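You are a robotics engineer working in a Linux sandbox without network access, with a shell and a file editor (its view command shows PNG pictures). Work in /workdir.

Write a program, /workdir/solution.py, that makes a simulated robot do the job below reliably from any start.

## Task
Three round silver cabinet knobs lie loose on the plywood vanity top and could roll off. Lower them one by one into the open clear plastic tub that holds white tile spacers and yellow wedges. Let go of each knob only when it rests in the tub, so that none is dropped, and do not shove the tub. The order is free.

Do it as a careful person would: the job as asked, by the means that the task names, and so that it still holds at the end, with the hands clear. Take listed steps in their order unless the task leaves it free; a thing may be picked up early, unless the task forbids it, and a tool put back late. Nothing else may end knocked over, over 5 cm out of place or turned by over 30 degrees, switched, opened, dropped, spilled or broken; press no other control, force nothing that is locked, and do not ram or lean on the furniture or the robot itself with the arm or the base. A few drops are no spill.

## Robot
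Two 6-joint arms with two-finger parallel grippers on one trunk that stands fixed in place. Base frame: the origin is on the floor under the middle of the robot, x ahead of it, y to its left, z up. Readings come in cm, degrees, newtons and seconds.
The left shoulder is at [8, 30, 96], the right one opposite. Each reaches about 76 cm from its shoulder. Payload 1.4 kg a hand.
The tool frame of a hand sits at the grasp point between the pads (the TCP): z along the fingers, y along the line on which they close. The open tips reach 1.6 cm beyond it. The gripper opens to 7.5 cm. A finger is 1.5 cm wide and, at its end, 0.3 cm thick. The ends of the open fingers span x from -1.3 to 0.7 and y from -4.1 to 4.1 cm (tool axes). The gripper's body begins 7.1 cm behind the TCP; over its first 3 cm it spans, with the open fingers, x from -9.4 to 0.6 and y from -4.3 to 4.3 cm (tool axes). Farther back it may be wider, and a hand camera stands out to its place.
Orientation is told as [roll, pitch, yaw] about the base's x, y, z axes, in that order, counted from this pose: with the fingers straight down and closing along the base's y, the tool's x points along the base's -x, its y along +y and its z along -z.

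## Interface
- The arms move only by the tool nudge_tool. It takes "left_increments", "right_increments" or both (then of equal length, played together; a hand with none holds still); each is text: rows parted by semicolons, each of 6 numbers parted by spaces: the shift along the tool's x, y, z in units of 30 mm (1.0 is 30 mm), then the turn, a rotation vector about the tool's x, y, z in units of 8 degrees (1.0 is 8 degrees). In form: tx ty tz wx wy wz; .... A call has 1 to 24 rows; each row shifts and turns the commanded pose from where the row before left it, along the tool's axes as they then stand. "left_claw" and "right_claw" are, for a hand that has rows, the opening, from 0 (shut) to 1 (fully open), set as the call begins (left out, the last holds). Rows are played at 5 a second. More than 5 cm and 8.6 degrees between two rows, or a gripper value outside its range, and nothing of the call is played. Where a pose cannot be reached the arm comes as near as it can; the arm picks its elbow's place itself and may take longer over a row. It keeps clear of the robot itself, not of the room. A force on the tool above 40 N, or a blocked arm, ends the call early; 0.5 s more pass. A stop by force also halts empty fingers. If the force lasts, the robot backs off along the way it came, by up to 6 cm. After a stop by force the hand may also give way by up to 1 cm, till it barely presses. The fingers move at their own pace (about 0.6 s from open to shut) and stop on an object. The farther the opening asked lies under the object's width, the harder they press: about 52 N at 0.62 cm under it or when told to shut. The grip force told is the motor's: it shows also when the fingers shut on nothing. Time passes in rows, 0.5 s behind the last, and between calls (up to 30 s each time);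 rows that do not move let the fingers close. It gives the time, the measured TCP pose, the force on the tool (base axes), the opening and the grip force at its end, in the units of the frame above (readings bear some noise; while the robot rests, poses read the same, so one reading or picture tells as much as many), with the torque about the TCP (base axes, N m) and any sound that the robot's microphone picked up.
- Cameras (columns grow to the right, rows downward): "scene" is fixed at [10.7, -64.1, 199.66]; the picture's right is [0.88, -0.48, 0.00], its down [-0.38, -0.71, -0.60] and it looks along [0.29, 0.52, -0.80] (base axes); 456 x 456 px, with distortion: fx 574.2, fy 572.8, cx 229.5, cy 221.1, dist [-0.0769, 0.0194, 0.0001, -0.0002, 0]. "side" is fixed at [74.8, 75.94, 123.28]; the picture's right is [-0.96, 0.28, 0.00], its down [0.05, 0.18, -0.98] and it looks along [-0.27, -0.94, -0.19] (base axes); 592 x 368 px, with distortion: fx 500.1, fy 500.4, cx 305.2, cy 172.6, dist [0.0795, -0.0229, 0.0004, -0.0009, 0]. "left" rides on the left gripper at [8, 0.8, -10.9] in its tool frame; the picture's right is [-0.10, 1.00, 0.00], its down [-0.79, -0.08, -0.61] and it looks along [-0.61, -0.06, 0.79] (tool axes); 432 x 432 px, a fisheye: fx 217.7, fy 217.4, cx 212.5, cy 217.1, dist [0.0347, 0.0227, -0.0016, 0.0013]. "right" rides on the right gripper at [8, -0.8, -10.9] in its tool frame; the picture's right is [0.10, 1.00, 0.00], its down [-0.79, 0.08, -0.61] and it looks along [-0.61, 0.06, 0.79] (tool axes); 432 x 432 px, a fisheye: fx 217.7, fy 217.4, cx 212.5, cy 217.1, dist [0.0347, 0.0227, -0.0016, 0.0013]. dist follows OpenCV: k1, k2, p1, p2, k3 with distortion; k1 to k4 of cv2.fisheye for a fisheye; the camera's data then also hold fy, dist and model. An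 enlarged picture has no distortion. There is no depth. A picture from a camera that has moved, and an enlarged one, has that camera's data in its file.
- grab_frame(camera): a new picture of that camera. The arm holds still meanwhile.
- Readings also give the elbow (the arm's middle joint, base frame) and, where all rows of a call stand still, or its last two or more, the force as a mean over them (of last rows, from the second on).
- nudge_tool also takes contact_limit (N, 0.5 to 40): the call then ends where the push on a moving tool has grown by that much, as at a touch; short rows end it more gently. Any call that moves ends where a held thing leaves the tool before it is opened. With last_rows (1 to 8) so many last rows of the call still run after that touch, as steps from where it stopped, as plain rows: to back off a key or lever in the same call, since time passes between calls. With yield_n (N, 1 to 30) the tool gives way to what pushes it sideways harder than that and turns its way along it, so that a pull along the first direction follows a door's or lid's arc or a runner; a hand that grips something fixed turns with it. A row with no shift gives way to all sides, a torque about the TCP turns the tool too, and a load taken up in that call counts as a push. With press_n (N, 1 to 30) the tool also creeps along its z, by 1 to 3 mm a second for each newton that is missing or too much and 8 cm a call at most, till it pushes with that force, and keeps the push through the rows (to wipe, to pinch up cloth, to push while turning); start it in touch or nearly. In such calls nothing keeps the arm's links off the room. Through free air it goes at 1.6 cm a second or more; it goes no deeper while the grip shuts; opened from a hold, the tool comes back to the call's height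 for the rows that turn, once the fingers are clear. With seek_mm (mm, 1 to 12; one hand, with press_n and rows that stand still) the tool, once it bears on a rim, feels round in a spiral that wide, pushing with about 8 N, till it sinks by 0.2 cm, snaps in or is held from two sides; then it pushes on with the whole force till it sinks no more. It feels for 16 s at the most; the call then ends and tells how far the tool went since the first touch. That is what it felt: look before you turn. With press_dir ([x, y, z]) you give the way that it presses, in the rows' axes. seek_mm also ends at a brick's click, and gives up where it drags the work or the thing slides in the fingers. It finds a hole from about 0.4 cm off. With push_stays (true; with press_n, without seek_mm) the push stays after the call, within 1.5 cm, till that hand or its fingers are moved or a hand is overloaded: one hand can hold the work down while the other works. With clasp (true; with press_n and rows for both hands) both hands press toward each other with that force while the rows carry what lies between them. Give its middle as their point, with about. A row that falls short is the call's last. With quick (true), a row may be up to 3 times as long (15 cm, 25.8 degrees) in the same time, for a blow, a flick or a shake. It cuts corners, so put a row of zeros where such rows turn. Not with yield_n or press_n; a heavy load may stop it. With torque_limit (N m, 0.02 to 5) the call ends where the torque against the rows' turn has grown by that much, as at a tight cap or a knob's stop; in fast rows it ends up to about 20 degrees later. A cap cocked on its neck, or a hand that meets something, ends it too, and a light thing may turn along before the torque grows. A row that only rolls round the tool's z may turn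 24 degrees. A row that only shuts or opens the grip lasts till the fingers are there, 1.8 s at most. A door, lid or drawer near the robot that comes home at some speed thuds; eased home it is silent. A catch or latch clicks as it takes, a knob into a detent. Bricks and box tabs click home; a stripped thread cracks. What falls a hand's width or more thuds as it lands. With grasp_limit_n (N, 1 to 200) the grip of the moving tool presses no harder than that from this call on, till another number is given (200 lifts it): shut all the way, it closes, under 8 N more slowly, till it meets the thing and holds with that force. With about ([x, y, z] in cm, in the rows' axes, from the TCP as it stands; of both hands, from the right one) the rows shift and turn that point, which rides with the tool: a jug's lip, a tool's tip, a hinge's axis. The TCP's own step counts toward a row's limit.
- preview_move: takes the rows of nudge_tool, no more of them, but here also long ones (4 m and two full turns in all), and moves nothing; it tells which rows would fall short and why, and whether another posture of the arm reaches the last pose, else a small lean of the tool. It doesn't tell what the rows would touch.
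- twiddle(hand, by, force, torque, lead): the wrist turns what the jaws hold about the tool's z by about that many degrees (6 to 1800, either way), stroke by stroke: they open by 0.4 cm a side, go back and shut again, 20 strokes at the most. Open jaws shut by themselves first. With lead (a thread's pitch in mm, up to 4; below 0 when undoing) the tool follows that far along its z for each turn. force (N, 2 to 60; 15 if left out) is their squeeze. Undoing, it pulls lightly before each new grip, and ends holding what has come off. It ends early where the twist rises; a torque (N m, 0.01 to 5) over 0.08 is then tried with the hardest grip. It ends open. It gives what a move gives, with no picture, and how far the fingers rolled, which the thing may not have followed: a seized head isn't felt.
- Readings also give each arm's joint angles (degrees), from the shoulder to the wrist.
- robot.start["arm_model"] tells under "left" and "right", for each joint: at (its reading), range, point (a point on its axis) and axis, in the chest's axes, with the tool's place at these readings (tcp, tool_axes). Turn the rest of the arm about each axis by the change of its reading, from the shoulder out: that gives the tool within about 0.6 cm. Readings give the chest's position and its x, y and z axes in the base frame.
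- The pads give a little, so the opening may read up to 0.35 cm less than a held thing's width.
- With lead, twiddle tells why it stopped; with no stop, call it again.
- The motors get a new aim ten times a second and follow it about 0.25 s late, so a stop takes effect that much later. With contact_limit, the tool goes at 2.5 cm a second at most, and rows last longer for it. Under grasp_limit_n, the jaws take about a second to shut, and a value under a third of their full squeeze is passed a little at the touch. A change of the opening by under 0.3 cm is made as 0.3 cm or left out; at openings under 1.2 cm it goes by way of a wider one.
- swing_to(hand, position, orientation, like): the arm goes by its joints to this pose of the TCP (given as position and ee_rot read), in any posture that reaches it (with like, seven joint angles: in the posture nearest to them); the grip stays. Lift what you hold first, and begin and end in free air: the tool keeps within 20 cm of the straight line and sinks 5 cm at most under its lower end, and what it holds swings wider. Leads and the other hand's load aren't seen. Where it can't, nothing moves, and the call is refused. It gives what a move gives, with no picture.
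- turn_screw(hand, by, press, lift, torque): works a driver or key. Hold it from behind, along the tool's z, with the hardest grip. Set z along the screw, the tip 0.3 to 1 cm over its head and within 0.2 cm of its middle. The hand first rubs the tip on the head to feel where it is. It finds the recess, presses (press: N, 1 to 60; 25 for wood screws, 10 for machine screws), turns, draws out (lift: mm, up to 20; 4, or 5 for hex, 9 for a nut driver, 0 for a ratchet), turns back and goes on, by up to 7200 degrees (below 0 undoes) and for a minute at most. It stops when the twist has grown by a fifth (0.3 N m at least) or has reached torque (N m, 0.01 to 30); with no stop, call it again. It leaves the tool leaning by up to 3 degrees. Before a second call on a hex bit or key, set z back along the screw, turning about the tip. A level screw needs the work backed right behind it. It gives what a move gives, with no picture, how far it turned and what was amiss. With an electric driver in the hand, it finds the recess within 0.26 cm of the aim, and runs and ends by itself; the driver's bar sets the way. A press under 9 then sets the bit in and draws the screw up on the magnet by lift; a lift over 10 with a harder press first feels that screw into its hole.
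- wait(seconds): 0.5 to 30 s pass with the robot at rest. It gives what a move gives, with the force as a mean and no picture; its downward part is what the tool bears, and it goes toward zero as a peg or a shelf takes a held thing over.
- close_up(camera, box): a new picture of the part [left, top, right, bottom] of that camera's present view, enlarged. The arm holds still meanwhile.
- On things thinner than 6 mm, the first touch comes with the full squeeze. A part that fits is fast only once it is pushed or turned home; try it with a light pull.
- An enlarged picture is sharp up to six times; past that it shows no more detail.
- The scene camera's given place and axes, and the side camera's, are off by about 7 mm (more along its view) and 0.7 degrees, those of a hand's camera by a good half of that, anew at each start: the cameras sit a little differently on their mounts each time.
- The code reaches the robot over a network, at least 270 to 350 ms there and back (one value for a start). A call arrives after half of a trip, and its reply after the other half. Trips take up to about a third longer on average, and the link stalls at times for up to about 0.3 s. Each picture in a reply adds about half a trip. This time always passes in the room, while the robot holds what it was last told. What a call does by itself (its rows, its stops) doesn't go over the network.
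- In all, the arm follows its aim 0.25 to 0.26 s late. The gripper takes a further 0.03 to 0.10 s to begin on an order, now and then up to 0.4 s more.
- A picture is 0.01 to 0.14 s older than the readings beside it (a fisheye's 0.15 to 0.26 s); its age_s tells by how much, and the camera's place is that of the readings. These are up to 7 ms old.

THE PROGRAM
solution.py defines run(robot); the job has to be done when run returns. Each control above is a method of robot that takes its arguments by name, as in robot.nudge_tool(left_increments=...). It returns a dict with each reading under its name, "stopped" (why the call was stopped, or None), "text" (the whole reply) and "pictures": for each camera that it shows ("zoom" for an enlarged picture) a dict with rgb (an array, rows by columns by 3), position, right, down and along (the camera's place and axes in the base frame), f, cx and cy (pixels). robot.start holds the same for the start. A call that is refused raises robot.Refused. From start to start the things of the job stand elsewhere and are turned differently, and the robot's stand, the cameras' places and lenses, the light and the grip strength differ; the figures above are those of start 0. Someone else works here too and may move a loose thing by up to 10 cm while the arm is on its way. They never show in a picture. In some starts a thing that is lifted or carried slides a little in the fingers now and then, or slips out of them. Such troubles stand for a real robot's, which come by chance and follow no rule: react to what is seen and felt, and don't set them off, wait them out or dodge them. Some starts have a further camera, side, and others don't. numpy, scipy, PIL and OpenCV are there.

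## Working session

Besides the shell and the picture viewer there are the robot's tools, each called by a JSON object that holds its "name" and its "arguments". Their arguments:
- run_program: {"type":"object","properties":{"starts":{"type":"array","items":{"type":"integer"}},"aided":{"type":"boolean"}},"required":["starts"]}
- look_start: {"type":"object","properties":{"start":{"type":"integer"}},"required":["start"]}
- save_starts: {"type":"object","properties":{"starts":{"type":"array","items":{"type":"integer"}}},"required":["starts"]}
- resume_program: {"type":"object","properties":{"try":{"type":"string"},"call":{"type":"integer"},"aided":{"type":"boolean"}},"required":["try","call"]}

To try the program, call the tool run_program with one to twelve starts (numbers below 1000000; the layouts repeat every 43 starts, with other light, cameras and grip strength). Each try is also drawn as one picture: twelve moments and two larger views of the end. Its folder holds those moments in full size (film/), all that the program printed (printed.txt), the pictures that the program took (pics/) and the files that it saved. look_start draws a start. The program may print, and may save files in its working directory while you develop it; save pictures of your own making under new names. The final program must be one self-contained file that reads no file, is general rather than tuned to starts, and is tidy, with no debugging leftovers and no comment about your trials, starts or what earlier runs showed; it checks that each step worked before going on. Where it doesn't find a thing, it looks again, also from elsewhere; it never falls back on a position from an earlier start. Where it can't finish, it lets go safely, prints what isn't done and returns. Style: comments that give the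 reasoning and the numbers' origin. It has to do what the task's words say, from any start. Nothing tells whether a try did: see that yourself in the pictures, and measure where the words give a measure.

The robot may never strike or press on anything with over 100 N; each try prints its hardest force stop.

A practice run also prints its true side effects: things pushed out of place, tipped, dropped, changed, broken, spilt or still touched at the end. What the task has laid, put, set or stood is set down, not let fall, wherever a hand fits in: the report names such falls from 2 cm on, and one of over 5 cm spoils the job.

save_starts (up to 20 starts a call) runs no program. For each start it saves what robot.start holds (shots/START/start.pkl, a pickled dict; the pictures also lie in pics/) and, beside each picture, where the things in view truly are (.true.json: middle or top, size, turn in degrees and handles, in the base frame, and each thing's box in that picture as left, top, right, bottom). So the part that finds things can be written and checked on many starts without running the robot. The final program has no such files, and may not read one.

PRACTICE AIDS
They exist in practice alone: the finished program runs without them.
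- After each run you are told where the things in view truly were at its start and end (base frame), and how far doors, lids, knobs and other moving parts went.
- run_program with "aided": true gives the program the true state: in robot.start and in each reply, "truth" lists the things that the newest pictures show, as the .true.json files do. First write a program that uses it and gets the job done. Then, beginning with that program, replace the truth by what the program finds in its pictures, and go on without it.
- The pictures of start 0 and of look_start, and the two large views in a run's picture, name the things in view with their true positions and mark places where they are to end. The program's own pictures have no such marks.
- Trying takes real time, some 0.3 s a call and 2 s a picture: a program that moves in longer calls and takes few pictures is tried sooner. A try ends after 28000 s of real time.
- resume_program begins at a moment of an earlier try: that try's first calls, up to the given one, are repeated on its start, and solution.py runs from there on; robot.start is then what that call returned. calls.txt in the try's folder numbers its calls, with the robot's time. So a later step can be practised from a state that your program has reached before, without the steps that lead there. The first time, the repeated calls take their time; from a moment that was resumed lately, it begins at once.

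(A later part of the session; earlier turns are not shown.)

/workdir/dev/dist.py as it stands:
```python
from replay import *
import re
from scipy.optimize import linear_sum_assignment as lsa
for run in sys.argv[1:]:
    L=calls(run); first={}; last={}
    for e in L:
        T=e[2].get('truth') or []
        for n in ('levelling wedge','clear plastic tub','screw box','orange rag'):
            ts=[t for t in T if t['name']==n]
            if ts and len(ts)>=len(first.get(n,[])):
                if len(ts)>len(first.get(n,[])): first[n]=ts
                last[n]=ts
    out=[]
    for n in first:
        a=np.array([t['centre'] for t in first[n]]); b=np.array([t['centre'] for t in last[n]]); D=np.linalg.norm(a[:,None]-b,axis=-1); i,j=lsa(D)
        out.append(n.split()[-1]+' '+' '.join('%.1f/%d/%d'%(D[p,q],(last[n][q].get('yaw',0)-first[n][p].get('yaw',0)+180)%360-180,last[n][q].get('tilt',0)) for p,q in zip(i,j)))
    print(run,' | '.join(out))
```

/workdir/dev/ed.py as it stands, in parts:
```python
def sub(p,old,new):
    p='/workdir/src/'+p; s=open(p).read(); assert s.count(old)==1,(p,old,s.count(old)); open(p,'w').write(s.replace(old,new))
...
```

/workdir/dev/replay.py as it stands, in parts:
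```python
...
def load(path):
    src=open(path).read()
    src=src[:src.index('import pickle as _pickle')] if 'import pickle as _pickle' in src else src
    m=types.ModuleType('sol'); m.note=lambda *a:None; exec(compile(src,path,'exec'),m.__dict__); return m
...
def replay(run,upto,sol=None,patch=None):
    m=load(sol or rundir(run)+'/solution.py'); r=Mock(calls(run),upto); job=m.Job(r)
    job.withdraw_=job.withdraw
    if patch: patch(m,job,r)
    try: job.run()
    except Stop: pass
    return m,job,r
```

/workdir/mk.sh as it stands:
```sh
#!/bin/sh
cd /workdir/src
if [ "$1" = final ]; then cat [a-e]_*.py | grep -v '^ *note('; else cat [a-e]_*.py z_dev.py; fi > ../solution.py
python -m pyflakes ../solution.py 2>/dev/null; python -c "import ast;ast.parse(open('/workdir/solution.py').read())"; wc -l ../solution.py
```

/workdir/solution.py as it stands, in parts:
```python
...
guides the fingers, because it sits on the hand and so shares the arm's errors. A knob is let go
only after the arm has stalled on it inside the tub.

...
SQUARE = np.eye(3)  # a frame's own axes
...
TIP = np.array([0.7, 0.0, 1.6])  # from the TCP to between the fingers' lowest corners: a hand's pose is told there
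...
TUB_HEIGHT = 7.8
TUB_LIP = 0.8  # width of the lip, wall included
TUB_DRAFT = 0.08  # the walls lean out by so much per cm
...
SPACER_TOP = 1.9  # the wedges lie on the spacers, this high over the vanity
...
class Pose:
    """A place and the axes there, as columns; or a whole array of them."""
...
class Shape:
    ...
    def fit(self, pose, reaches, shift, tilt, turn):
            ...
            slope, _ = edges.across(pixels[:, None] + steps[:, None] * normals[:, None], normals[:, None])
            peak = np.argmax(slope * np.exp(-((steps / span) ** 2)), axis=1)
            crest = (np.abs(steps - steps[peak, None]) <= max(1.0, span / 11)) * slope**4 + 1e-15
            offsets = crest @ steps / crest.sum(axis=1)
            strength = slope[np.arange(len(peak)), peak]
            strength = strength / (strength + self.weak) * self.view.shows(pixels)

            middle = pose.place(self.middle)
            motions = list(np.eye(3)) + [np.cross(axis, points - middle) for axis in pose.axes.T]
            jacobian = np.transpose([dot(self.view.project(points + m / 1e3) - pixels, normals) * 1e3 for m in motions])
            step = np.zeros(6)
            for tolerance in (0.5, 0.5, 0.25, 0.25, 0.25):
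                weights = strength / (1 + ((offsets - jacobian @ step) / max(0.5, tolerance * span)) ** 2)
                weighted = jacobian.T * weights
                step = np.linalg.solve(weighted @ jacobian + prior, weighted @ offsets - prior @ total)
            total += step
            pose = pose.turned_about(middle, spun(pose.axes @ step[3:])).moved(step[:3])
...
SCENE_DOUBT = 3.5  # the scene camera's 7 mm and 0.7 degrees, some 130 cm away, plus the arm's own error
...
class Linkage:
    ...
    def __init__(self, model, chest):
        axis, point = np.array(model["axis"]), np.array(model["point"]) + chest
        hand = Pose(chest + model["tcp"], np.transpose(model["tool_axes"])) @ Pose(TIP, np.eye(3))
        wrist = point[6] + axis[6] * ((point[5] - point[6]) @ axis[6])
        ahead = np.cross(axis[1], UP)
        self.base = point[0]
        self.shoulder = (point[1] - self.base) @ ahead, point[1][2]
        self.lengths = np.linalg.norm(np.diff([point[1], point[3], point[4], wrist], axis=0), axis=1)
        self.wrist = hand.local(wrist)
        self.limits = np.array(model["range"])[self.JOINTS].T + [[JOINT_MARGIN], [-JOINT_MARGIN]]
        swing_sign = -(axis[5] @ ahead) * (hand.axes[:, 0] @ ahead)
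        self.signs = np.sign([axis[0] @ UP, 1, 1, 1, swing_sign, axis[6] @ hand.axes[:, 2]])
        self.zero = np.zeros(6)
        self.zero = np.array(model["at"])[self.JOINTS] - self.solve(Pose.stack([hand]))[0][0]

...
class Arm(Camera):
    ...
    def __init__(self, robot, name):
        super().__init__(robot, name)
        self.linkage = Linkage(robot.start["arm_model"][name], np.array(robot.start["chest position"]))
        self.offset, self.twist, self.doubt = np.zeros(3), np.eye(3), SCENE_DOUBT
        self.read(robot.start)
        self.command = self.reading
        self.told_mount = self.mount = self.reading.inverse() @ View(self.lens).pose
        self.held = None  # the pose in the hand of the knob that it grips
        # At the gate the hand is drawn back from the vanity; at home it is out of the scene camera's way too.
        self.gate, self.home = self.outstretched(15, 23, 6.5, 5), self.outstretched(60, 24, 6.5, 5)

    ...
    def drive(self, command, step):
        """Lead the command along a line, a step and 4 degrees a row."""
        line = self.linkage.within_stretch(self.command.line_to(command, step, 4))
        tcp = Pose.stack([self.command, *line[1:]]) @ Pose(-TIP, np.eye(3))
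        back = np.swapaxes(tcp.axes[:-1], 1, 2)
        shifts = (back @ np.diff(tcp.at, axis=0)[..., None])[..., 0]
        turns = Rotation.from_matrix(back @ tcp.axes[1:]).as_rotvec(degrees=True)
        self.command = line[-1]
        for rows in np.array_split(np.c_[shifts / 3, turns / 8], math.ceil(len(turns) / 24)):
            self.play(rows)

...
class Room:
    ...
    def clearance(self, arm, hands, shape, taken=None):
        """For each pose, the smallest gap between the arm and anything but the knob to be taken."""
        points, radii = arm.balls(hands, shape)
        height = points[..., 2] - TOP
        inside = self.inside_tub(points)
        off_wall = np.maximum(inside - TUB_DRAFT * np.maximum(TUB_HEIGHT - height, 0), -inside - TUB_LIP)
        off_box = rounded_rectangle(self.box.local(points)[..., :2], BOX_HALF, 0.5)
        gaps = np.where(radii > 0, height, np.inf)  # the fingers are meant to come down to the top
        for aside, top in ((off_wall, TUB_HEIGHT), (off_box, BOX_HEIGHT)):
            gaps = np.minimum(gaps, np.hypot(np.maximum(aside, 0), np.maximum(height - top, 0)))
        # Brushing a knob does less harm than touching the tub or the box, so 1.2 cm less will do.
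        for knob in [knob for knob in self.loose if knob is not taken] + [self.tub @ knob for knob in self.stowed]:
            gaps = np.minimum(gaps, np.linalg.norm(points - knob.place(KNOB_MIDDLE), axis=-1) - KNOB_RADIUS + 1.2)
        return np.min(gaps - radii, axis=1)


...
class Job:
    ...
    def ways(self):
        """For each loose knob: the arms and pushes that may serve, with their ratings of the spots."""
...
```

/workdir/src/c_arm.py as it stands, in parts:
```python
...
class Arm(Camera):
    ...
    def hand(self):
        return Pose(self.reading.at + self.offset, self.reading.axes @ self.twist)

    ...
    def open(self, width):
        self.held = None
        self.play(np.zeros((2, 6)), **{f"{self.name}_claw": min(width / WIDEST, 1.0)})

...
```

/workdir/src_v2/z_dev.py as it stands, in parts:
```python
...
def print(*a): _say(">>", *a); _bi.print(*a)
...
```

View /workdir/runs/027_start3/film.png

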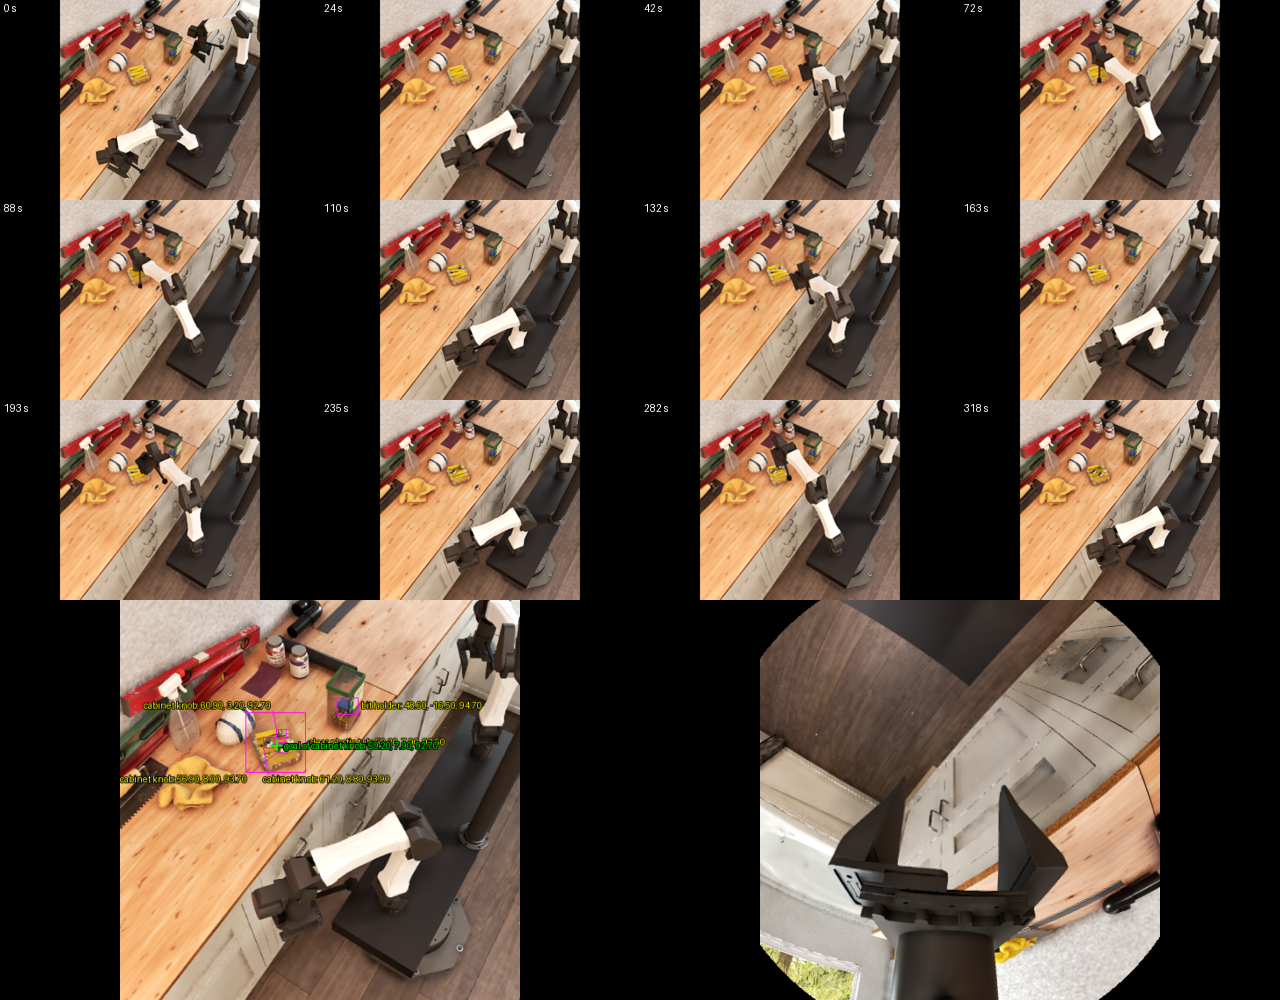

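```bash
cd /workdir; ls runs/027_start3; cat dev/ed.py; cd dev; python dist.py $(ls ../runs | grep -E '^02[0-6]_' ) 2>&1 | cut -c1-150
```

```text
calls.txt
film
film.png
log.pkl
notes.txt
pics
printed.txt
solution.py
def sub(p,old,new):
    p='/workdir/src/'+p; s=open(p).read(); assert s.count(old)==1,(p,old,s.count(old)); open(p,'w').write(s.replace(old,new))
def between(p,a,b,new):
    p='/workdir/src/'+p; s=open(p).read(); assert s.count(a)==1,(a,s.count(a)); i=s.index(a); j=s.index(b,i) if b else len(s); open(p,'w').write(s[:i]+new+s[j:])
A,B,C,D,E='a_head.py','b_vision.py','c_arm.py','d_plan.py','e_job.py'
020_start0 tub 0.0/0/0 | box 0.0/0/0 | wedge 0.6/-7/31 0.5/-10/23 0.0/0/0 0.2/-2/0 0.0/0/0
020_start14 tub 0.0/0/0 | box 0.0/0/0 | rag 0.0/0/0 | wedge 0.1/0/0 1.1/2/0 0.0/0/0 0.3/2/0 0.2/-4/0
020_start16 tub 0.0/0/0 | wedge 1.4/5/0 0.1/2/2 0.5/3/0 1.0/4/0 0.1/1/0 | rag 0.0/0/0 | box 0.0/0/0
020_start7 tub 0.0/-1/0 | box 0.0/0/0 | wedge 0.2/1/0 0.4/-3/3 0.7/-3/7 0.1/0/0 0.1/-1/0
021_start0 tub 0.2/1/0 | box 0.0/0/0 | wedge 0.0/0/0 0.0/0/0 0.0/0/0 0.0/0/0 0.0/0/0
021_start14 tub 0.0/0/0 | box 0.0/0/0 | rag 0.0/0/0 | wedge 0.4/0/0 0.0/1/0 0.0/1/0 0.0/0/0 0.0/0/0
021_start16 tub 0.0/-1/0 | wedge 0.2/0/0 0.1/0/0 0.0/0/0 0.0/0/0 0.5/7/0 | rag 0.0/0/0 | box 0.0/0/0
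021_start19 tub 0.0/0/0 | box 0.0/0/0 | wedge 1.2/4/0 0.8/2/0 0.0/0/0 0.8/-1/0 0.3/-1/0
021_start6 tub 0.0/0/0 | box 0.0/0/0 | wedge 0.0/1/0 0.0/0/0 0.1/0/0 0.0/0/0 0.1/0/0 | rag 0.0/0/0
021_start9 tub 0.0/0/0 | box 5.2/-45/0 | rag 0.0/0/0 | wedge 0.0/0/0 0.3/0/0 0.0/0/0 0.4/2/0 0.7/-9/0
022_start14 wedge 0.0/0/0 | tub 0.0/0/0 | rag 0.0/0/0
023_start14 wedge 0.0/0/0 0.0/0/0 0.0/0/0 0.0/0/0 | tub 0.0/0/0 | rag 0.0/0/0
024_start0 wedge 0.0/0/0 0.0/0/0 0.0/0/0 | tub 0.0/0/0
025_start14 tub 0.0/0/0 | box 0.0/0/0
026_start14 tub 0.0/0/0 | box 0.0/0/0 | rag 0.0/0/0 | wedge 0.5/0/0 0.0/0/0 0.0/0/0 0.0/0/0 0.0/0/0
026_start19 tub 0.0/0/0 | box 0.0/0/0 | wedge 0.1/1/0 0.0/0/0 0.0/0/0 0.0/0/0 0.1/2/0
026_start5 tub 0.0/0/0 | box 0.0/0/0 | wedge 0.2/3/0 1.0/-1/0 0.5/0/0 0.1/0/0 0.0/1/0 | rag 0.0/0/0
026_start9 tub 0.0/0/0 | box 0.0/0/0 | rag 0.0/0/0 | wedge 0.2/0/0 0.0/0/0 0.0/0/0 0.2/0/0 0.0/0/0
```

```bash
cd /workdir/dev; cat a3.py; cat td3.py; python a3.py 027_start3 60 68; cat replay.py
```

```text
from replay import *
run=sys.argv[1]; L=calls(run)
for a,b in zip(sys.argv[2::2],sys.argv[3::2]):
  for n in range(int(a),int(b)+1):
    e=L[n]; r=e[2]
    if e[0]=='nudge_tool':
        s='left' if 'left_increments' in e[1] else 'right'
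        print(n,r['clock'],len(e[1][s+'_increments'].split(';')),r[s+'_position'],r[s+'_ee_rot'],'w',r[s+'_gripper_width'],'g',r[s+'_gripper_force'],r[s+'_force'],(r['stopped'] or '')[:40],[t['centre']+[t['tilt']] for t in r.get('truth',[]) if 'knob' in t['name']])
    else: print(n,e[0])
  print()
"""touchdowns of runs with the creep criterion"""
import sys,re,glob,numpy as np
for run in sys.argv[1:]:
  for d in sorted(glob.glob('/workdir/runs/'+run+('_*' if '_' not in run else ''))):
    print(d.split('/')[-1]); cur=[]; drop=''; 
    def flush(tail=''):
        if cur:
            print('  ',drop,'|',' '.join('%.1f:%.2f'%(g,c) for z,g,c in cur[-5:]),'lz %.1f/%.1f'%(cur[-1][0],np.median([c[0] for c in cur])),tail)
        cur.clear()
    for l in open(d+'/notes.txt'):
        w=l.split()
        if w and w[0]=='drop':
            flush(); m=re.search(r'\[(.*?)\].*?(h-?\d+ t\d+)',l); drop='%s %s sc %s'%(np.array(m.group(1).split(),float)[:2],m.group(2),w[-1])
        if w and w[0]=='lower':
            g=re.findall(r'\[(.*?)\]',l); cur.append((float(g[1].split()[2]),float(w[-2]),float(w[-1])))
        if w and w[0]=='stowed':
            g=[np.array(x.split(),float) for x in re.findall(r'<\[(.*?)\]',l)]; flush('settle %s q %s'%((g[1]-g[0]).round(1),w[-1]))
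        if w and w[0]=='>>' and 'of 3' not in l: flush(); print('    ',l.strip())
60 87.2 1 [59.64, 4.94, 95.52] [5.9, -52.6, -57.1] w 3.0 g 34.1 [-4.3, 1.9, 0.5]  [[55.8, 34.2, 90.8, 0], [59.9, 4.6, 94.1, 9], [43.0, 9.7, 90.8, 0]]
61 88.3 1 [59.7, 4.9, 95.53] [6.0, -52.7, -57.3] w 3.0 g 33.5 [-2.9, 1.2, 0.7]  [[55.8, 34.2, 90.8, 0], [59.9, 4.6, 94.1, 9], [43.0, 9.7, 90.8, 0]]
62 89.3 1 [59.71, 4.89, 95.51] [6.0, -52.7, -57.3] w 3.0 g 33.7 [-2.8, 0.7, 1.2]  [[55.8, 34.2, 90.8, 0], [59.9, 4.6, 94.1, 9], [43.0, 9.7, 90.8, 0]]
63 90.3 1 [59.77, 4.88, 95.48] [6.1, -52.8, -57.4] w 3.0 g 34.2 [-2.6, 1.2, 1.4]  [[55.8, 34.2, 90.8, 0], [60.0, 4.5, 94.1, 9], [43.0, 9.7, 90.8, 0]]
64 91.8 2 [59.89, 4.84, 95.2] [5.9, -52.7, -57.2] w 3.8 g 0.0 [-1.6, 0.7, 1.5]  [[55.8, 34.2, 90.8, 0], [60.8, 3.4, 92.6, 46], [43.0, 9.7, 90.8, 0]]
65 94.4 9 [59.56, 4.91, 101.5] [13.0, -57.2, -63.0] w 3.8 g 0.2 [8.5, -2.1, 0.4]  [[55.8, 34.2, 90.8, 0], [60.8, 3.4, 92.6, 46], [43.0, 9.7, 90.8, 0]]
66 95.6 2 [59.55, 5.06, 102.38] [14.2, -57.9, -63.9] w 3.8 g 0.1 [-1.3, 0.6, -2.1]  [[55.8, 34.2, 90.8, 0], [60.8, 3.4, 92.6, 46], [43.0, 9.7, 90.8, 0]]
67 close_up
68 close_up

"""replay(run, upto, sol=None): run a solution against the logged replies; returns (module, job, frames) when call upto+1 is asked or hook fires"""
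import pickle, glob, types, sys, os, numpy as np
np.set_printoptions(precision=2, suppress=True, linewidth=200)
class Stop(BaseException): pass
def load(path):
    src=open(path).read()
    src=src[:src.index('import pickle as _pickle')] if 'import pickle as _pickle' in src else src
    m=types.ModuleType('sol'); m.note=lambda *a:None; exec(compile(src,path,'exec'),m.__dict__); return m
def rundir(run): return sorted(glob.glob('/workdir/runs/*'+run))[-1]
def calls(run): return [e for e in pickle.load(open(rundir(run)+'/log.pkl','rb')) if e[0]!='note']
class Mock:
    class Refused(Exception): pass
    def __init__(s,L,upto): s.L,s.n,s.upto,s.start=L,0,upto,L[0][2]
    def __getattr__(s,name):
        def call(**kw):
            if s.n>=s.upto or s.n+1>=len(s.L): raise Stop
            s.n+=1; assert s.L[s.n][0]==name,(s.n,name,s.L[s.n][0]); return s.L[s.n][2]
        return call
def replay(run,upto,sol=None,patch=None):
    m=load(sol or rundir(run)+'/solution.py'); r=Mock(calls(run),upto); job=m.Job(r)
    job.withdraw_=job.withdraw
    if patch: patch(m,job,r)
    try: job.run()
    except Stop: pass
    return m,job,r
```

```bash
cd /workdir/dev; cat > rel.py <<'E'
from replay import *
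import re
for d in sorted(glob.glob('/workdir/runs/02[1-9]_*')+glob.glob('/workdir/runs/03*')):
    if len(sys.argv)>1 and d.split('/')[-1][:3]<sys.argv[1]: continue
    L=[e for e in pickle.load(open(d+'/log.pkl','rb'))]
    prev=None; out=[]
    for i,e in enumerate(L):
        if e[0]=='note' and e[1]=='lower': low=e[2]
        if e[0]!='nudge_tool': continue
        s='left' if 'left_increments' in e[1] else 'right'
        if abs(e[1].get(s+'_claw',0)-3.8/7.5)<1e-3 and prev is not None and 'truth' in e[2]:
            K=lambda r:[np.array(t['centre']+[t['tilt']]) for t in r['truth'] if 'knob' in t['name']]
            p=np.array(e[2][s+'_position']); 
            if not K(prev[2]) or not K(e[2]): continue
            a=min(K(prev[2]),key=lambda k:np.linalg.norm(k[:3]-p)); b=min(K(e[2]),key=lambda k:np.linalg.norm(k[:3]-a[:3]))
            dh=p-prev[2][s+'_position']
            out.append('lz%.1f hand(%.1f,%.1f) knob(%.1f,%.1f) t%d>%d'%(low[1][2],np.hypot(*dh[:2]),dh[2],np.hypot(*(b-a)[:2]),(b-a)[2],a[3],b[3]))
        prev=e
    print(d.split('/')[-1],' | '.join(out))
E
python rel.py
```

```text
021_start0 lz-0.5 hand(0.1,-0.1) knob(0.5,-0.3) t7>14 | lz-0.3 hand(0.2,-0.6) knob(0.9,-0.2) t17>7
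021_start14 lz-0.9 hand(0.1,0.0) knob(0.1,0.0) t2>7 | lz-0.4 hand(0.0,-0.0) knob(0.0,0.0) t8>7
021_start16 lz-0.1 hand(0.2,-0.0) knob(0.1,-0.1) t7>5 | lz-1.2 hand(0.0,-0.3) knob(0.6,-0.3) t15>32 | lz-0.8 hand(0.0,0.0) knob(0.1,-0.2) t15>7
021_start19 lz-1.0 hand(0.1,0.1) knob(0.2,-0.2) t20>7 | lz-0.9 hand(0.1,0.1) knob(0.7,-0.4) t24>12 | lz-1.0 hand(0.1,0.2) knob(0.2,-0.3) t4>7
021_start6 lz-1.2 hand(0.0,-0.0) knob(0.2,-0.1) t19>9 | lz-0.3 hand(0.0,0.0) knob(0.2,-0.3) t16>7 | lz-1.2 hand(0.0,0.0) knob(0.6,-0.5) t131>114
021_start9 lz-1.0 hand(0.0,-0.2) knob(0.4,-0.3) t5>23 | lz-0.2 hand(0.1,0.2) knob(0.2,-0.1) t5>7 | lz-0.7 hand(0.1,-0.5) knob(0.1,-0.2) t13>7
022_start14 
023_start14 
024_start0 
025_start14 
026_start14 lz-0.4 hand(0.1,0.1) knob(0.1,0.0) t8>7 | lz-1.0 hand(0.1,-0.4) knob(0.1,-0.1) t3>7 | lz-0.8 hand(0.0,0.0) knob(0.1,-0.1) t3>9
026_start19 lz-0.1 hand(0.0,0.0) knob(0.1,-0.2) t115>101 | lz-0.4 hand(0.0,-0.0) knob(1.9,-0.7) t13>69 | lz-1.0 hand(0.0,0.1) knob(0.7,-0.4) t18>12
026_start5 lz-1.0 hand(0.0,0.0) knob(0.0,-0.1) t14>7 | lz-0.5 hand(0.0,-0.0) knob(0.1,-0.5) t13>7 | lz-1.0 hand(0.0,0.0) knob(1.4,-0.9) t21>11
026_start9 lz-0.9 hand(0.0,0.0) knob(0.0,-0.1) t10>7 | lz-0.1 hand(0.1,-0.1) knob(0.1,0.0) t10>7 | lz-1.2 hand(0.0,-0.1) knob(0.1,0.0) t3>5
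027_start1 lz-0.8 hand(0.1,0.1) knob(0.3,-0.2) t9>7 | lz-1.4 hand(0.1,-0.0) knob(0.0,-0.1) t8>7 | lz-0.0 hand(0.1,-0.1) knob(0.4,-0.4) t4>7
027_start10 lz-0.6 hand(0.1,-0.0) knob(0.4,-0.1) t10>7 | lz-0.8 hand(0.0,-0.0) knob(0.5,-0.4) t4>7 | lz-1.4 hand(0.0,-0.1) knob(0.1,-0.1) t11>7
027_start2 lz-1.3 hand(0.0,0.0) knob(0.3,-0.3) t13>7 | lz-0.4 hand(0.1,-0.0) knob(0.2,-0.1) t5>7 | lz-0.5 hand(0.1,0.0) knob(0.0,0.0) t6>7
027_start3 lz-1.0 hand(0.1,-0.3) knob(1.4,-1.5) t9>46 | lz-1.0 hand(0.1,0.0) knob(0.1,0.0) t1>2 | lz-1.0 hand(0.1,0.0) knob(0.2,-0.2) t11>4
027_start4 lz-1.0 hand(0.0,-0.1) knob(0.1,-0.2) t1>7 | lz-0.6 hand(0.0,0.0) knob(0.2,0.0) t113>110 | lz-1.4 hand(0.0,-0.0) knob(0.5,-0.7) t90>131
027_start8 lz-1.1 hand(0.1,-0.3) knob(0.0,-0.2) t14>7 | lz-0.6 hand(0.1,-0.1) knob(0.4,-0.2) t9>6 | lz-0.6 hand(0.0,0.1) knob(0.4,-0.2) t1>14
```

```bash
cd /workdir/dev; python - <<'E'
from ed import *
sub(D,'''        off_wall = np.maximum(inside - TUB_DRAFT * np.maximum(TUB_HEIGHT - height, 0), -inside - TUB_LIP)
''','''        within = inside - TUB_DRAFT * np.maximum(TUB_HEIGHT - height, 0)
        within[height < SPACER_TOP / 2] = -np.inf  # down among the spacers the tub is solid
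        off_wall = np.maximum(within, -inside - TUB_LIP)
''')
sub(A,'''only after the arm has stalled on it inside the tub.''','''only after the wrist has felt it touch down on the wedges, at the height where they lie.''')
sub(C,"@ Pose(TIP, np.eye(3))","@ Pose(TIP, SQUARE)")
sub(C,"np.zeros(3), np.eye(3), SCENE_DOUBT","np.zeros(3), SQUARE, SCENE_DOUBT")
sub(C,"Pose(-TIP, np.eye(3))","Pose(-TIP, SQUARE)")
sub(B,"list(np.eye(3))","list(SQUARE)")
E
cd ..; ./mk.sh; cd dev; python - <<'E'
from replay import *
m,job,r=replay('027_start4',101,sol='/workdir/solution.py')
for k,w in job.ways(): print(k.at,[(x[0].name,x[1] and x[1].strokes,x[2].max().round(2)) for x in w])
E
```

```text
1629 ../solution.py
Setback: a knob slipped out of the fingers.
Setback: a knob slipped out of the fingers.
Setback: a knob slipped out of the fingers.
[40.32 -9.09 89.6 ] [('left', None, np.float64(1.98)), ('right', None, np.float64(1.35))]
[51.84 26.5  89.6 ] [('left', None, np.float64(2.1)), ('right', None, np.float64(-inf))]
[49.75  3.57 91.22] [('left', None, np.float64(-1.43)), ('right', None, np.float64(-inf)), ('left', 0, np.float64(-inf)), ('right', 0, np.float64(-inf))]
```

{"name": "run_program", "arguments": {"starts": [11,12,13,15,17,18], "aided": true}}

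```text
start 11: the program ran to its end; ended at 288 s after 183 calls; force stops 0; side effects: none; picture: runs/028_start11/film.png
truly, at the start (base frame, cm): cabinet knob middle [38.9, 11.8, 90.8], turned 74.0 degrees; clear plastic tub middle [56.5, 0.7, 93.5], turned -90.0 degrees; cabinet knob middle [42.5, -9.8, 90.8], turned 99.0 degrees; cabinet knob middle [45.6, 6.8, 90.8], turned -155.0 degrees; construction screw middle [40.9, -19.5, 90.4], turned -88.0 degrees; construction screw middle [40.9, -19.5, 91.2], turned 92.0 degrees; construction screw middle [42.0, -20.1, 90.4], turned 92.0 degrees; construction screw middle [40.9, -19.5, 92.0], turned -88.0 degrees; construction screw middle [42.0, -20.1, 91.2], turned -88.0 degrees; construction screw middle [42.0, -20.1, 92.0], turned 92.0 degrees; construction screw middle [40.9, -19.5, 92.8], turned 91.0 degrees; construction screw middle [42.0, -20.1, 92.8], turned -88.0 degrees; construction screw middle [40.9, -19.5, 93.6], turned -88.0 degrees; construction screw middle [42.0, -20.1, 93.6], turned 91.0 degrees; bit holder middle [43.6, -21.5, 94.7], turned -88.0 degrees; construction screw middle [43.0, -19.4, 90.4], turned -89.0 degrees
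truly, at the end (base frame, cm): cabinet knob middle [60.3, 1.5, 93.7], turned 21.0 degrees; clear plastic tub middle [56.5, 0.7, 93.5], turned -90.0 degrees; cabinet knob middle [56.8, -2.8, 93.9], turned 115.0 degrees; cabinet knob middle [56.8, 1.4, 93.4], turned -140.0 degrees; bit holder middle [43.6, -21.5, 94.7], turned -88.0 degrees; construction screw middle [40.9, -19.5, 93.6], turned -88.0 degrees; construction screw middle [40.9, -19.5, 92.0], turned -88.0 degrees; screw box middle [43.5, -19.7, 98.0], turned -88.0 degrees; construction screw middle [43.0, -19.4, 93.6], turned -89.0 degrees; construction screw middle [44.0, -20.0, 93.6], turned 92.0 degrees; construction screw middle [44.0, -20.0, 92.8], turned -88.0 degrees; screw box lid middle [43.5, -19.7, 107.3], turned to -0.0 degrees (shut 0.0, open 168.0); construction screw middle [45.0, -19.3, 93.6], turned -88.0 degrees; construction screw middle [46.1, -19.9, 92.8], turned -88.0 degrees
truly, parts that move: screw box lid turns from 0 (shut) to 168 (open) degrees: -0 at the start, -0 to -0 on the way, -0 at the end
3 of 3 knobs were set down in the tub.

start 12: the program ran to its end; ended at 295 s after 193 calls; force stops 0; side effects: none; picture: runs/028_start12/film.png
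truly, at the start (base frame, cm): cabinet knob middle [51.5, 21.9, 90.8], turned 110.0 degrees; clear plastic tub middle [60.3, 1.4, 93.5], turned 112.0 degrees; cabinet knob middle [41.1, -14.1, 90.8], turned 107.0 degrees; cabinet knob middle [44.0, -2.0, 90.8], turned 133.0 degrees; construction screw middle [45.9, -19.5, 90.4], turned -88.0 degrees; construction screw middle [45.9, -19.5, 91.2], turned 92.0 degrees; construction screw middle [45.9, -19.5, 92.0], turned -88.0 degrees; construction screw middle [45.9, -19.5, 92.8], turned 91.0 degrees; construction screw middle [47.0, -20.1, 90.4], turned 92.0 degrees; construction screw middle [45.9, -19.5, 93.6], turned -88.0 degrees; construction screw middle [47.0, -20.1, 91.2], turned -88.0 degrees; construction screw middle [47.0, -20.1, 92.0], turned 92.0 degrees; construction screw middle [47.0, -20.1, 92.8], turned -88.0 degrees; construction screw middle [47.0, -20.1, 93.6], turned 91.0 degrees; construction screw middle [48.0, -19.4, 90.4], turned -89.0 degrees; construction screw middle [48.0, -19.4, 91.2], turned 92.0 degrees
truly, at the end (base frame, cm): cabinet knob middle [63.8, -0.6, 94.0], turned 60.0 degrees; clear plastic tub middle [60.3, 1.4, 93.5], turned 112.0 degrees; cabinet knob middle [59.1, -1.6, 93.8], turned 65.0 degrees; cabinet knob middle [62.1, 3.3, 93.4], turned 134.0 degrees; construction screw middle [45.9, -19.5, 93.6], turned -88.0 degrees; construction screw middle [45.9, -19.5, 92.8], turned 91.0 degrees; construction screw middle [45.9, -19.5, 92.0], turned -88.0 degrees; bit holder middle [48.6, -21.5, 94.7], turned -88.0 degrees; construction screw middle [47.0, -20.1, 93.6], turned 91.0 degrees; construction screw middle [45.9, -19.5, 91.2], turned 92.0 degrees; construction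 screw middle [47.0, -20.1, 92.8], turned -88.0 degrees; construction screw middle [47.0, -20.1, 92.0], turned 92.0 degrees; construction screw middle [45.9, -19.5, 90.4], turned -88.0 degrees; construction screw middle [47.0, -20.1, 91.2], turned -88.0 degrees; construction screw middle [47.0, -20.1, 90.4], turned 92.0 degrees; screw box middle [48.5, -19.7, 98.0], turned -88.0 degrees
truly, parts that move: screw box lid turns from 0 (shut) to 168 (open) degrees: -0 at the start, -0 to -0 on the way, -0 at the end
3 of 3 knobs were set down in the tub.

start 13: the program ran to its end; ended at 409 s after 293 calls; force stops 0; side effects: none; picture: runs/028_start13/film.png
truly, at the start (base frame, cm): cabinet knob middle [63.6, 17.9, 90.8], turned -30.0 degrees; clear plastic tub middle [64.0, -1.2, 93.5], turned -58.0 degrees; cabinet knob middle [54.5, -16.2, 90.8], turned -177.0 degrees; cabinet knob middle [46.1, 0.2, 90.8], turned -62.0 degrees; construction screw middle [50.9, -24.5, 90.4], turned -88.0 degrees; construction screw middle [50.9, -24.5, 92.0], turned -88.0 degrees; construction screw middle [50.9, -24.5, 92.8], turned 91.0 degrees; construction screw middle [50.9, -24.5, 93.6], turned -88.0 degrees; construction screw middle [52.0, -25.1, 90.4], turned 92.0 degrees; construction screw middle [52.0, -25.1, 91.2], turned -88.0 degrees; construction screw middle [52.0, -25.1, 92.8], turned -88.0 degrees; construction screw middle [52.0, -25.1, 93.6], turned 91.0 degrees; construction screw middle [53.0, -24.4, 90.4], turned -89.0 degrees; construction screw middle [53.0, -24.4, 91.2], turned 92.0 degrees; construction screw middle [53.0, -24.4, 92.0], turned -88.0 degrees; construction screw middle [53.0, -24.4, 92.8], turned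 92.0 degrees
truly, at the end (base frame, cm): cabinet knob middle [65.6, 1.4, 93.7], turned -16.0 degrees; clear plastic tub middle [64.0, -1.2, 93.5], turned -58.0 degrees; cabinet knob middle [65.7, -3.8, 93.9], turned -165.0 degrees; cabinet knob middle [68.4, -1.5, 93.7], turned -58.0 degrees; construction screw middle [50.9, -24.5, 93.6], turned -88.0 degrees; construction screw middle [50.9, -24.5, 92.8], turned 91.0 degrees; construction screw middle [50.9, -24.5, 92.0], turned -88.0 degrees; construction screw middle [50.9, -24.5, 90.4], turned -88.0 degrees; construction screw middle [52.0, -25.1, 93.6], turned 91.0 degrees; construction screw middle [52.0, -25.1, 92.8], turned -88.0 degrees; bit holder middle [53.6, -26.5, 94.7], turned -88.0 degrees
Setback: the knob is not where it was.
3 of 3 knobs were set down in the tub.

start 15: the program ran to its end; ended at 282 s after 188 calls; force stops 0; side effects: none; picture: runs/028_start15/film.png
truly, at the start (base frame, cm): cabinet knob middle [41.9, 8.0, 90.8], turned 34.0 degrees; clear plastic tub middle [59.7, -0.3, 93.5], turned -88.0 degrees; cabinet knob middle [48.4, -7.3, 90.8], turned -78.0 degrees; cabinet knob middle [58.1, 12.3, 90.8], turned -26.0 degrees; construction screw middle [45.9, -19.5, 90.4], turned -88.0 degrees; construction screw middle [45.9, -19.5, 91.2], turned 92.0 degrees; construction screw middle [45.9, -19.5, 92.0], turned -88.0 degrees; construction screw middle [45.9, -19.5, 92.8], turned 91.0 degrees; construction screw middle [47.0, -20.1, 90.4], turned 92.0 degrees; construction screw middle [45.9, -19.5, 93.6], turned -88.0 degrees; construction screw middle [47.0, -20.1, 91.2], turned -88.0 degrees; construction screw middle [47.0, -20.1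, 92.0], turned 92.0 degrees; construction screw middle [47.0, -20.1, 92.8], turned -88.0 degrees; construction screw middle [47.0, -20.1, 93.6], turned 91.0 degrees; construction screw middle [48.0, -19.4, 90.4], turned -89.0 degrees; construction screw middle [48.0, -19.4, 91.2], turned 92.0 degrees
truly, at the end (base frame, cm): cabinet knob middle [59.9, 0.3, 93.4], turned -8.0 degrees; clear plastic tub middle [59.7, -0.3, 93.5], turned -88.0 degrees; cabinet knob middle [63.2, -0.4, 93.7], turned -75.0 degrees; cabinet knob middle [60.0, -3.7, 93.9], turned -16.0 degrees; construction screw middle [45.9, -19.5, 93.6], turned -88.0 degrees; construction screw middle [45.9, -19.5, 92.8], turned 91.0 degrees; bit holder middle [48.6, -21.5, 94.7], turned -88.0 degrees; construction screw middle [45.9, -19.5, 92.0], turned -88.0 degrees; construction screw middle [47.0, -20.1, 93.6], turned 91.0 degrees; construction screw middle [47.0, -20.1, 92.8], turned -88.0 degrees; construction screw middle [45.9, -19.5, 90.4], turned -88.0 degrees; construction screw middle [47.0, -20.1, 91.2], turned -88.0 degrees; screw box middle [48.5, -19.7, 98.0], turned -88.0 degrees; construction screw middle [48.0, -19.4, 93.6], turned -89.0 degrees; construction screw middle [48.0, -19.4, 92.8], turned 92.0 degrees; construction screw middle [48.0, -19.4, 92.0], turned -88.0 degrees
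truly, parts that move: screw box lid turns from 0 (shut) to 168 (open) degrees: -0 at the start, -0 to -0 on the way, -0 at the end; left chest top drawer slides from 0 (shut) to 412 (open) mm: 0 at the start, 0 to 0 on the way, 0 at the end
3 of 3 knobs were set down in the tub.

start 17: the program ran to its end; ended at 272 s after 176 calls; force stops 0; side effects: none; picture: runs/028_start17/film.png
truly, at the start (base frame, cm): cabinet knob middle [55.5, 14.7, 90.8], turned -26.0 degrees; clear plastic tub middle [59.9, -7.0, 93.5], turned 130.0 degrees; cabinet knob middle [44.3, 3.2, 90.8], turned 154.0 degrees; cabinet knob middle [42.9, -2.7, 90.8], turned -118.0 degrees; construction screw middle [45.9, -24.5, 90.4], turned -88.0 degrees; construction screw middle [45.9, -24.5, 91.2], turned 92.0 degrees; construction screw middle [45.9, -24.5, 92.0], turned -88.0 degrees; construction screw middle [45.9, -24.5, 92.8], turned 91.0 degrees; construction screw middle [47.0, -25.1, 90.4], turned 92.0 degrees; construction screw middle [45.9, -24.5, 93.6], turned -88.0 degrees; construction screw middle [47.0, -25.1, 91.2], turned -88.0 degrees; construction screw middle [47.0, -25.1, 92.0], turned 92.0 degrees; construction screw middle [47.0, -25.1, 92.8], turned -88.0 degrees; construction screw middle [47.0, -25.1, 93.6], turned 91.0 degrees; construction screw middle [48.0, -24.4, 90.4], turned -89.0 degrees; construction screw middle [48.0, -24.4, 91.2], turned 92.0 degrees
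truly, at the end (base frame, cm): cabinet knob middle [60.3, -10.2, 93.8], turned -67.0 degrees; clear plastic tub middle [59.9, -7.0, 93.5], turned 130.0 degrees; cabinet knob middle [59.8, -5.5, 93.7], turned 149.0 degrees; cabinet knob middle [64.9, -6.3, 93.7], turned -131.0 degrees; construction screw middle [45.9, -24.5, 93.6], turned -88.0 degrees; construction screw middle [45.9, -24.5, 92.8], turned 91.0 degrees; construction screw middle [45.9, -24.5, 92.0], turned -88.0 degrees; construction screw middle [45.9, -24.5, 91.2], turned 92.0 degrees; construction screw middle [47.0, -25.1, 93.6], turned 91.0 degrees; construction screw middle [45.9, -24.5, 90.4], turned -88.0 degrees; construction screw middle [47.0, -25.1, 92.8], turned -88.0 degrees; construction screw middle [47.0, -25.1, 92.0], turned 92.0 degrees; bit holder middle [48.6, -26.5, 94.7], turned -88.0 degrees; construction screw middle [47.0, -25.1, 91.2], turned -88.0 degrees; construction screw middle [47.0, -25.1, 90.4], turned 92.0 degrees; construction screw middle [48.0, -24.4, 93.6], turned -89.0 degrees
truly, parts that move: left chest top drawer slides from 0 (shut) to 412 (open) mm: 0 at the start, 0 to 0 on the way, 0 at the end; screw box lid turns from 0 (shut) to 168 (open) degrees: -0 at the start, -0 to -0 on the way, -0 at the end
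3 of 3 knobs were set down in the tub.

start 18: the program ran to its end; ended at 693 s after 407 calls; force stops 0; side effects: none; picture: runs/028_start18/film.png
truly, at the start (base frame, cm): cabinet knob middle [48.8, 29.8, 90.8], turned 71.0 degrees; clear plastic tub middle [58.9, 2.8, 93.5], turned 111.0 degrees; cabinet knob middle [42.8, -5.6, 90.8], turned 133.0 degrees; cabinet knob middle [44.2, 9.8, 90.8], turned -16.0 degrees; construction screw middle [45.9, -19.5, 90.4], turned -88.0 degrees; construction screw middle [45.9, -19.5, 91.2], turned 92.0 degrees; construction screw middle [45.9, -19.5, 92.0], turned -88.0 degrees; construction screw middle [45.9, -19.5, 92.8], turned 91.0 degrees; construction screw middle [47.0, -20.1, 90.4], turned 92.0 degrees; construction screw middle [45.9, -19.5, 93.6], turned -88.0 degrees; construction screw middle [47.0, -20.1, 91.2], turned -88.0 degrees; construction screw middle [47.0, -20.1, 92.0], turned 92.0 degrees; construction screw middle [47.0, -20.1, 92.8], turned -88.0 degrees; construction screw middle [47.0, -20.1, 93.6], turned 91.0 degrees; construction screw middle [48.0, -19.4, 90.4], turned -89.0 degrees; construction screw middle [48.0, -19.4, 91.2], turned 92.0 degrees
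truly, at the end (base frame, cm): cabinet knob middle [62.3, 1.4, 93.9], turned 22.0 degrees; clear plastic tub middle [59.9, 3.1, 93.5], turned 110.0 degrees; cabinet knob middle [52.3, -0.7, 90.7], turned 71.0 degrees; cabinet knob middle [60.3, 5.3, 93.2], turned 17.0 degrees; construction screw middle [45.9, -19.5, 93.6], turned -88.0 degrees; construction screw middle [45.9, -19.5, 92.8], turned 91.0 degrees; construction screw middle [45.9, -19.5, 92.0], turned -88.0 degrees; construction screw middle [45.9, -19.5, 91.2], turned 92.0 degrees; construction screw middle [47.0, -20.1, 93.6], turned 91.0 degrees; bit holder middle [48.6, -21.5, 94.7], turned -88.0 degrees; construction screw middle [45.9, -19.5, 90.4], turned -88.0 degrees; construction screw middle [48.0, -19.4, 93.6], turned -89.0 degrees; screw box middle [48.5, -19.7, 98.0], turned -88.0 degrees; construction screw middle [49.0, -20.0, 93.6], turned 92.0 degrees; screw box lid middle [48.5, -19.7, 107.3], turned to -0.0 degrees (shut 0.0, open 168.0); construction screw middle [50.0, -19.3, 93.6], turned -88.0 degrees
truly, parts that move: left chest top drawer slides from 0 (shut) to 412 (open) mm: 0 at the start, 0 to 0 on the way, 0 at the end; screw box lid turns from 0 (shut) to 168 (open) degrees: -0 at the start, -0 to -0 on the way, -0 at the end
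Setback: a knob slipped out of the fingers.
Setback: a knob slipped out of the fingers.
Setback: the fingers did not close squarely on the knob.
Setback: a knob slipped out of the fingers.
Setback: the knob is not where it was.
Setback: a knob slipped out of the fingers.
Setback: the knob is out of this arm's reach after all.
2 of 3 knobs were set down in the tub.
Not done: a knob is still on the vanity, at x 52, y -1.
```

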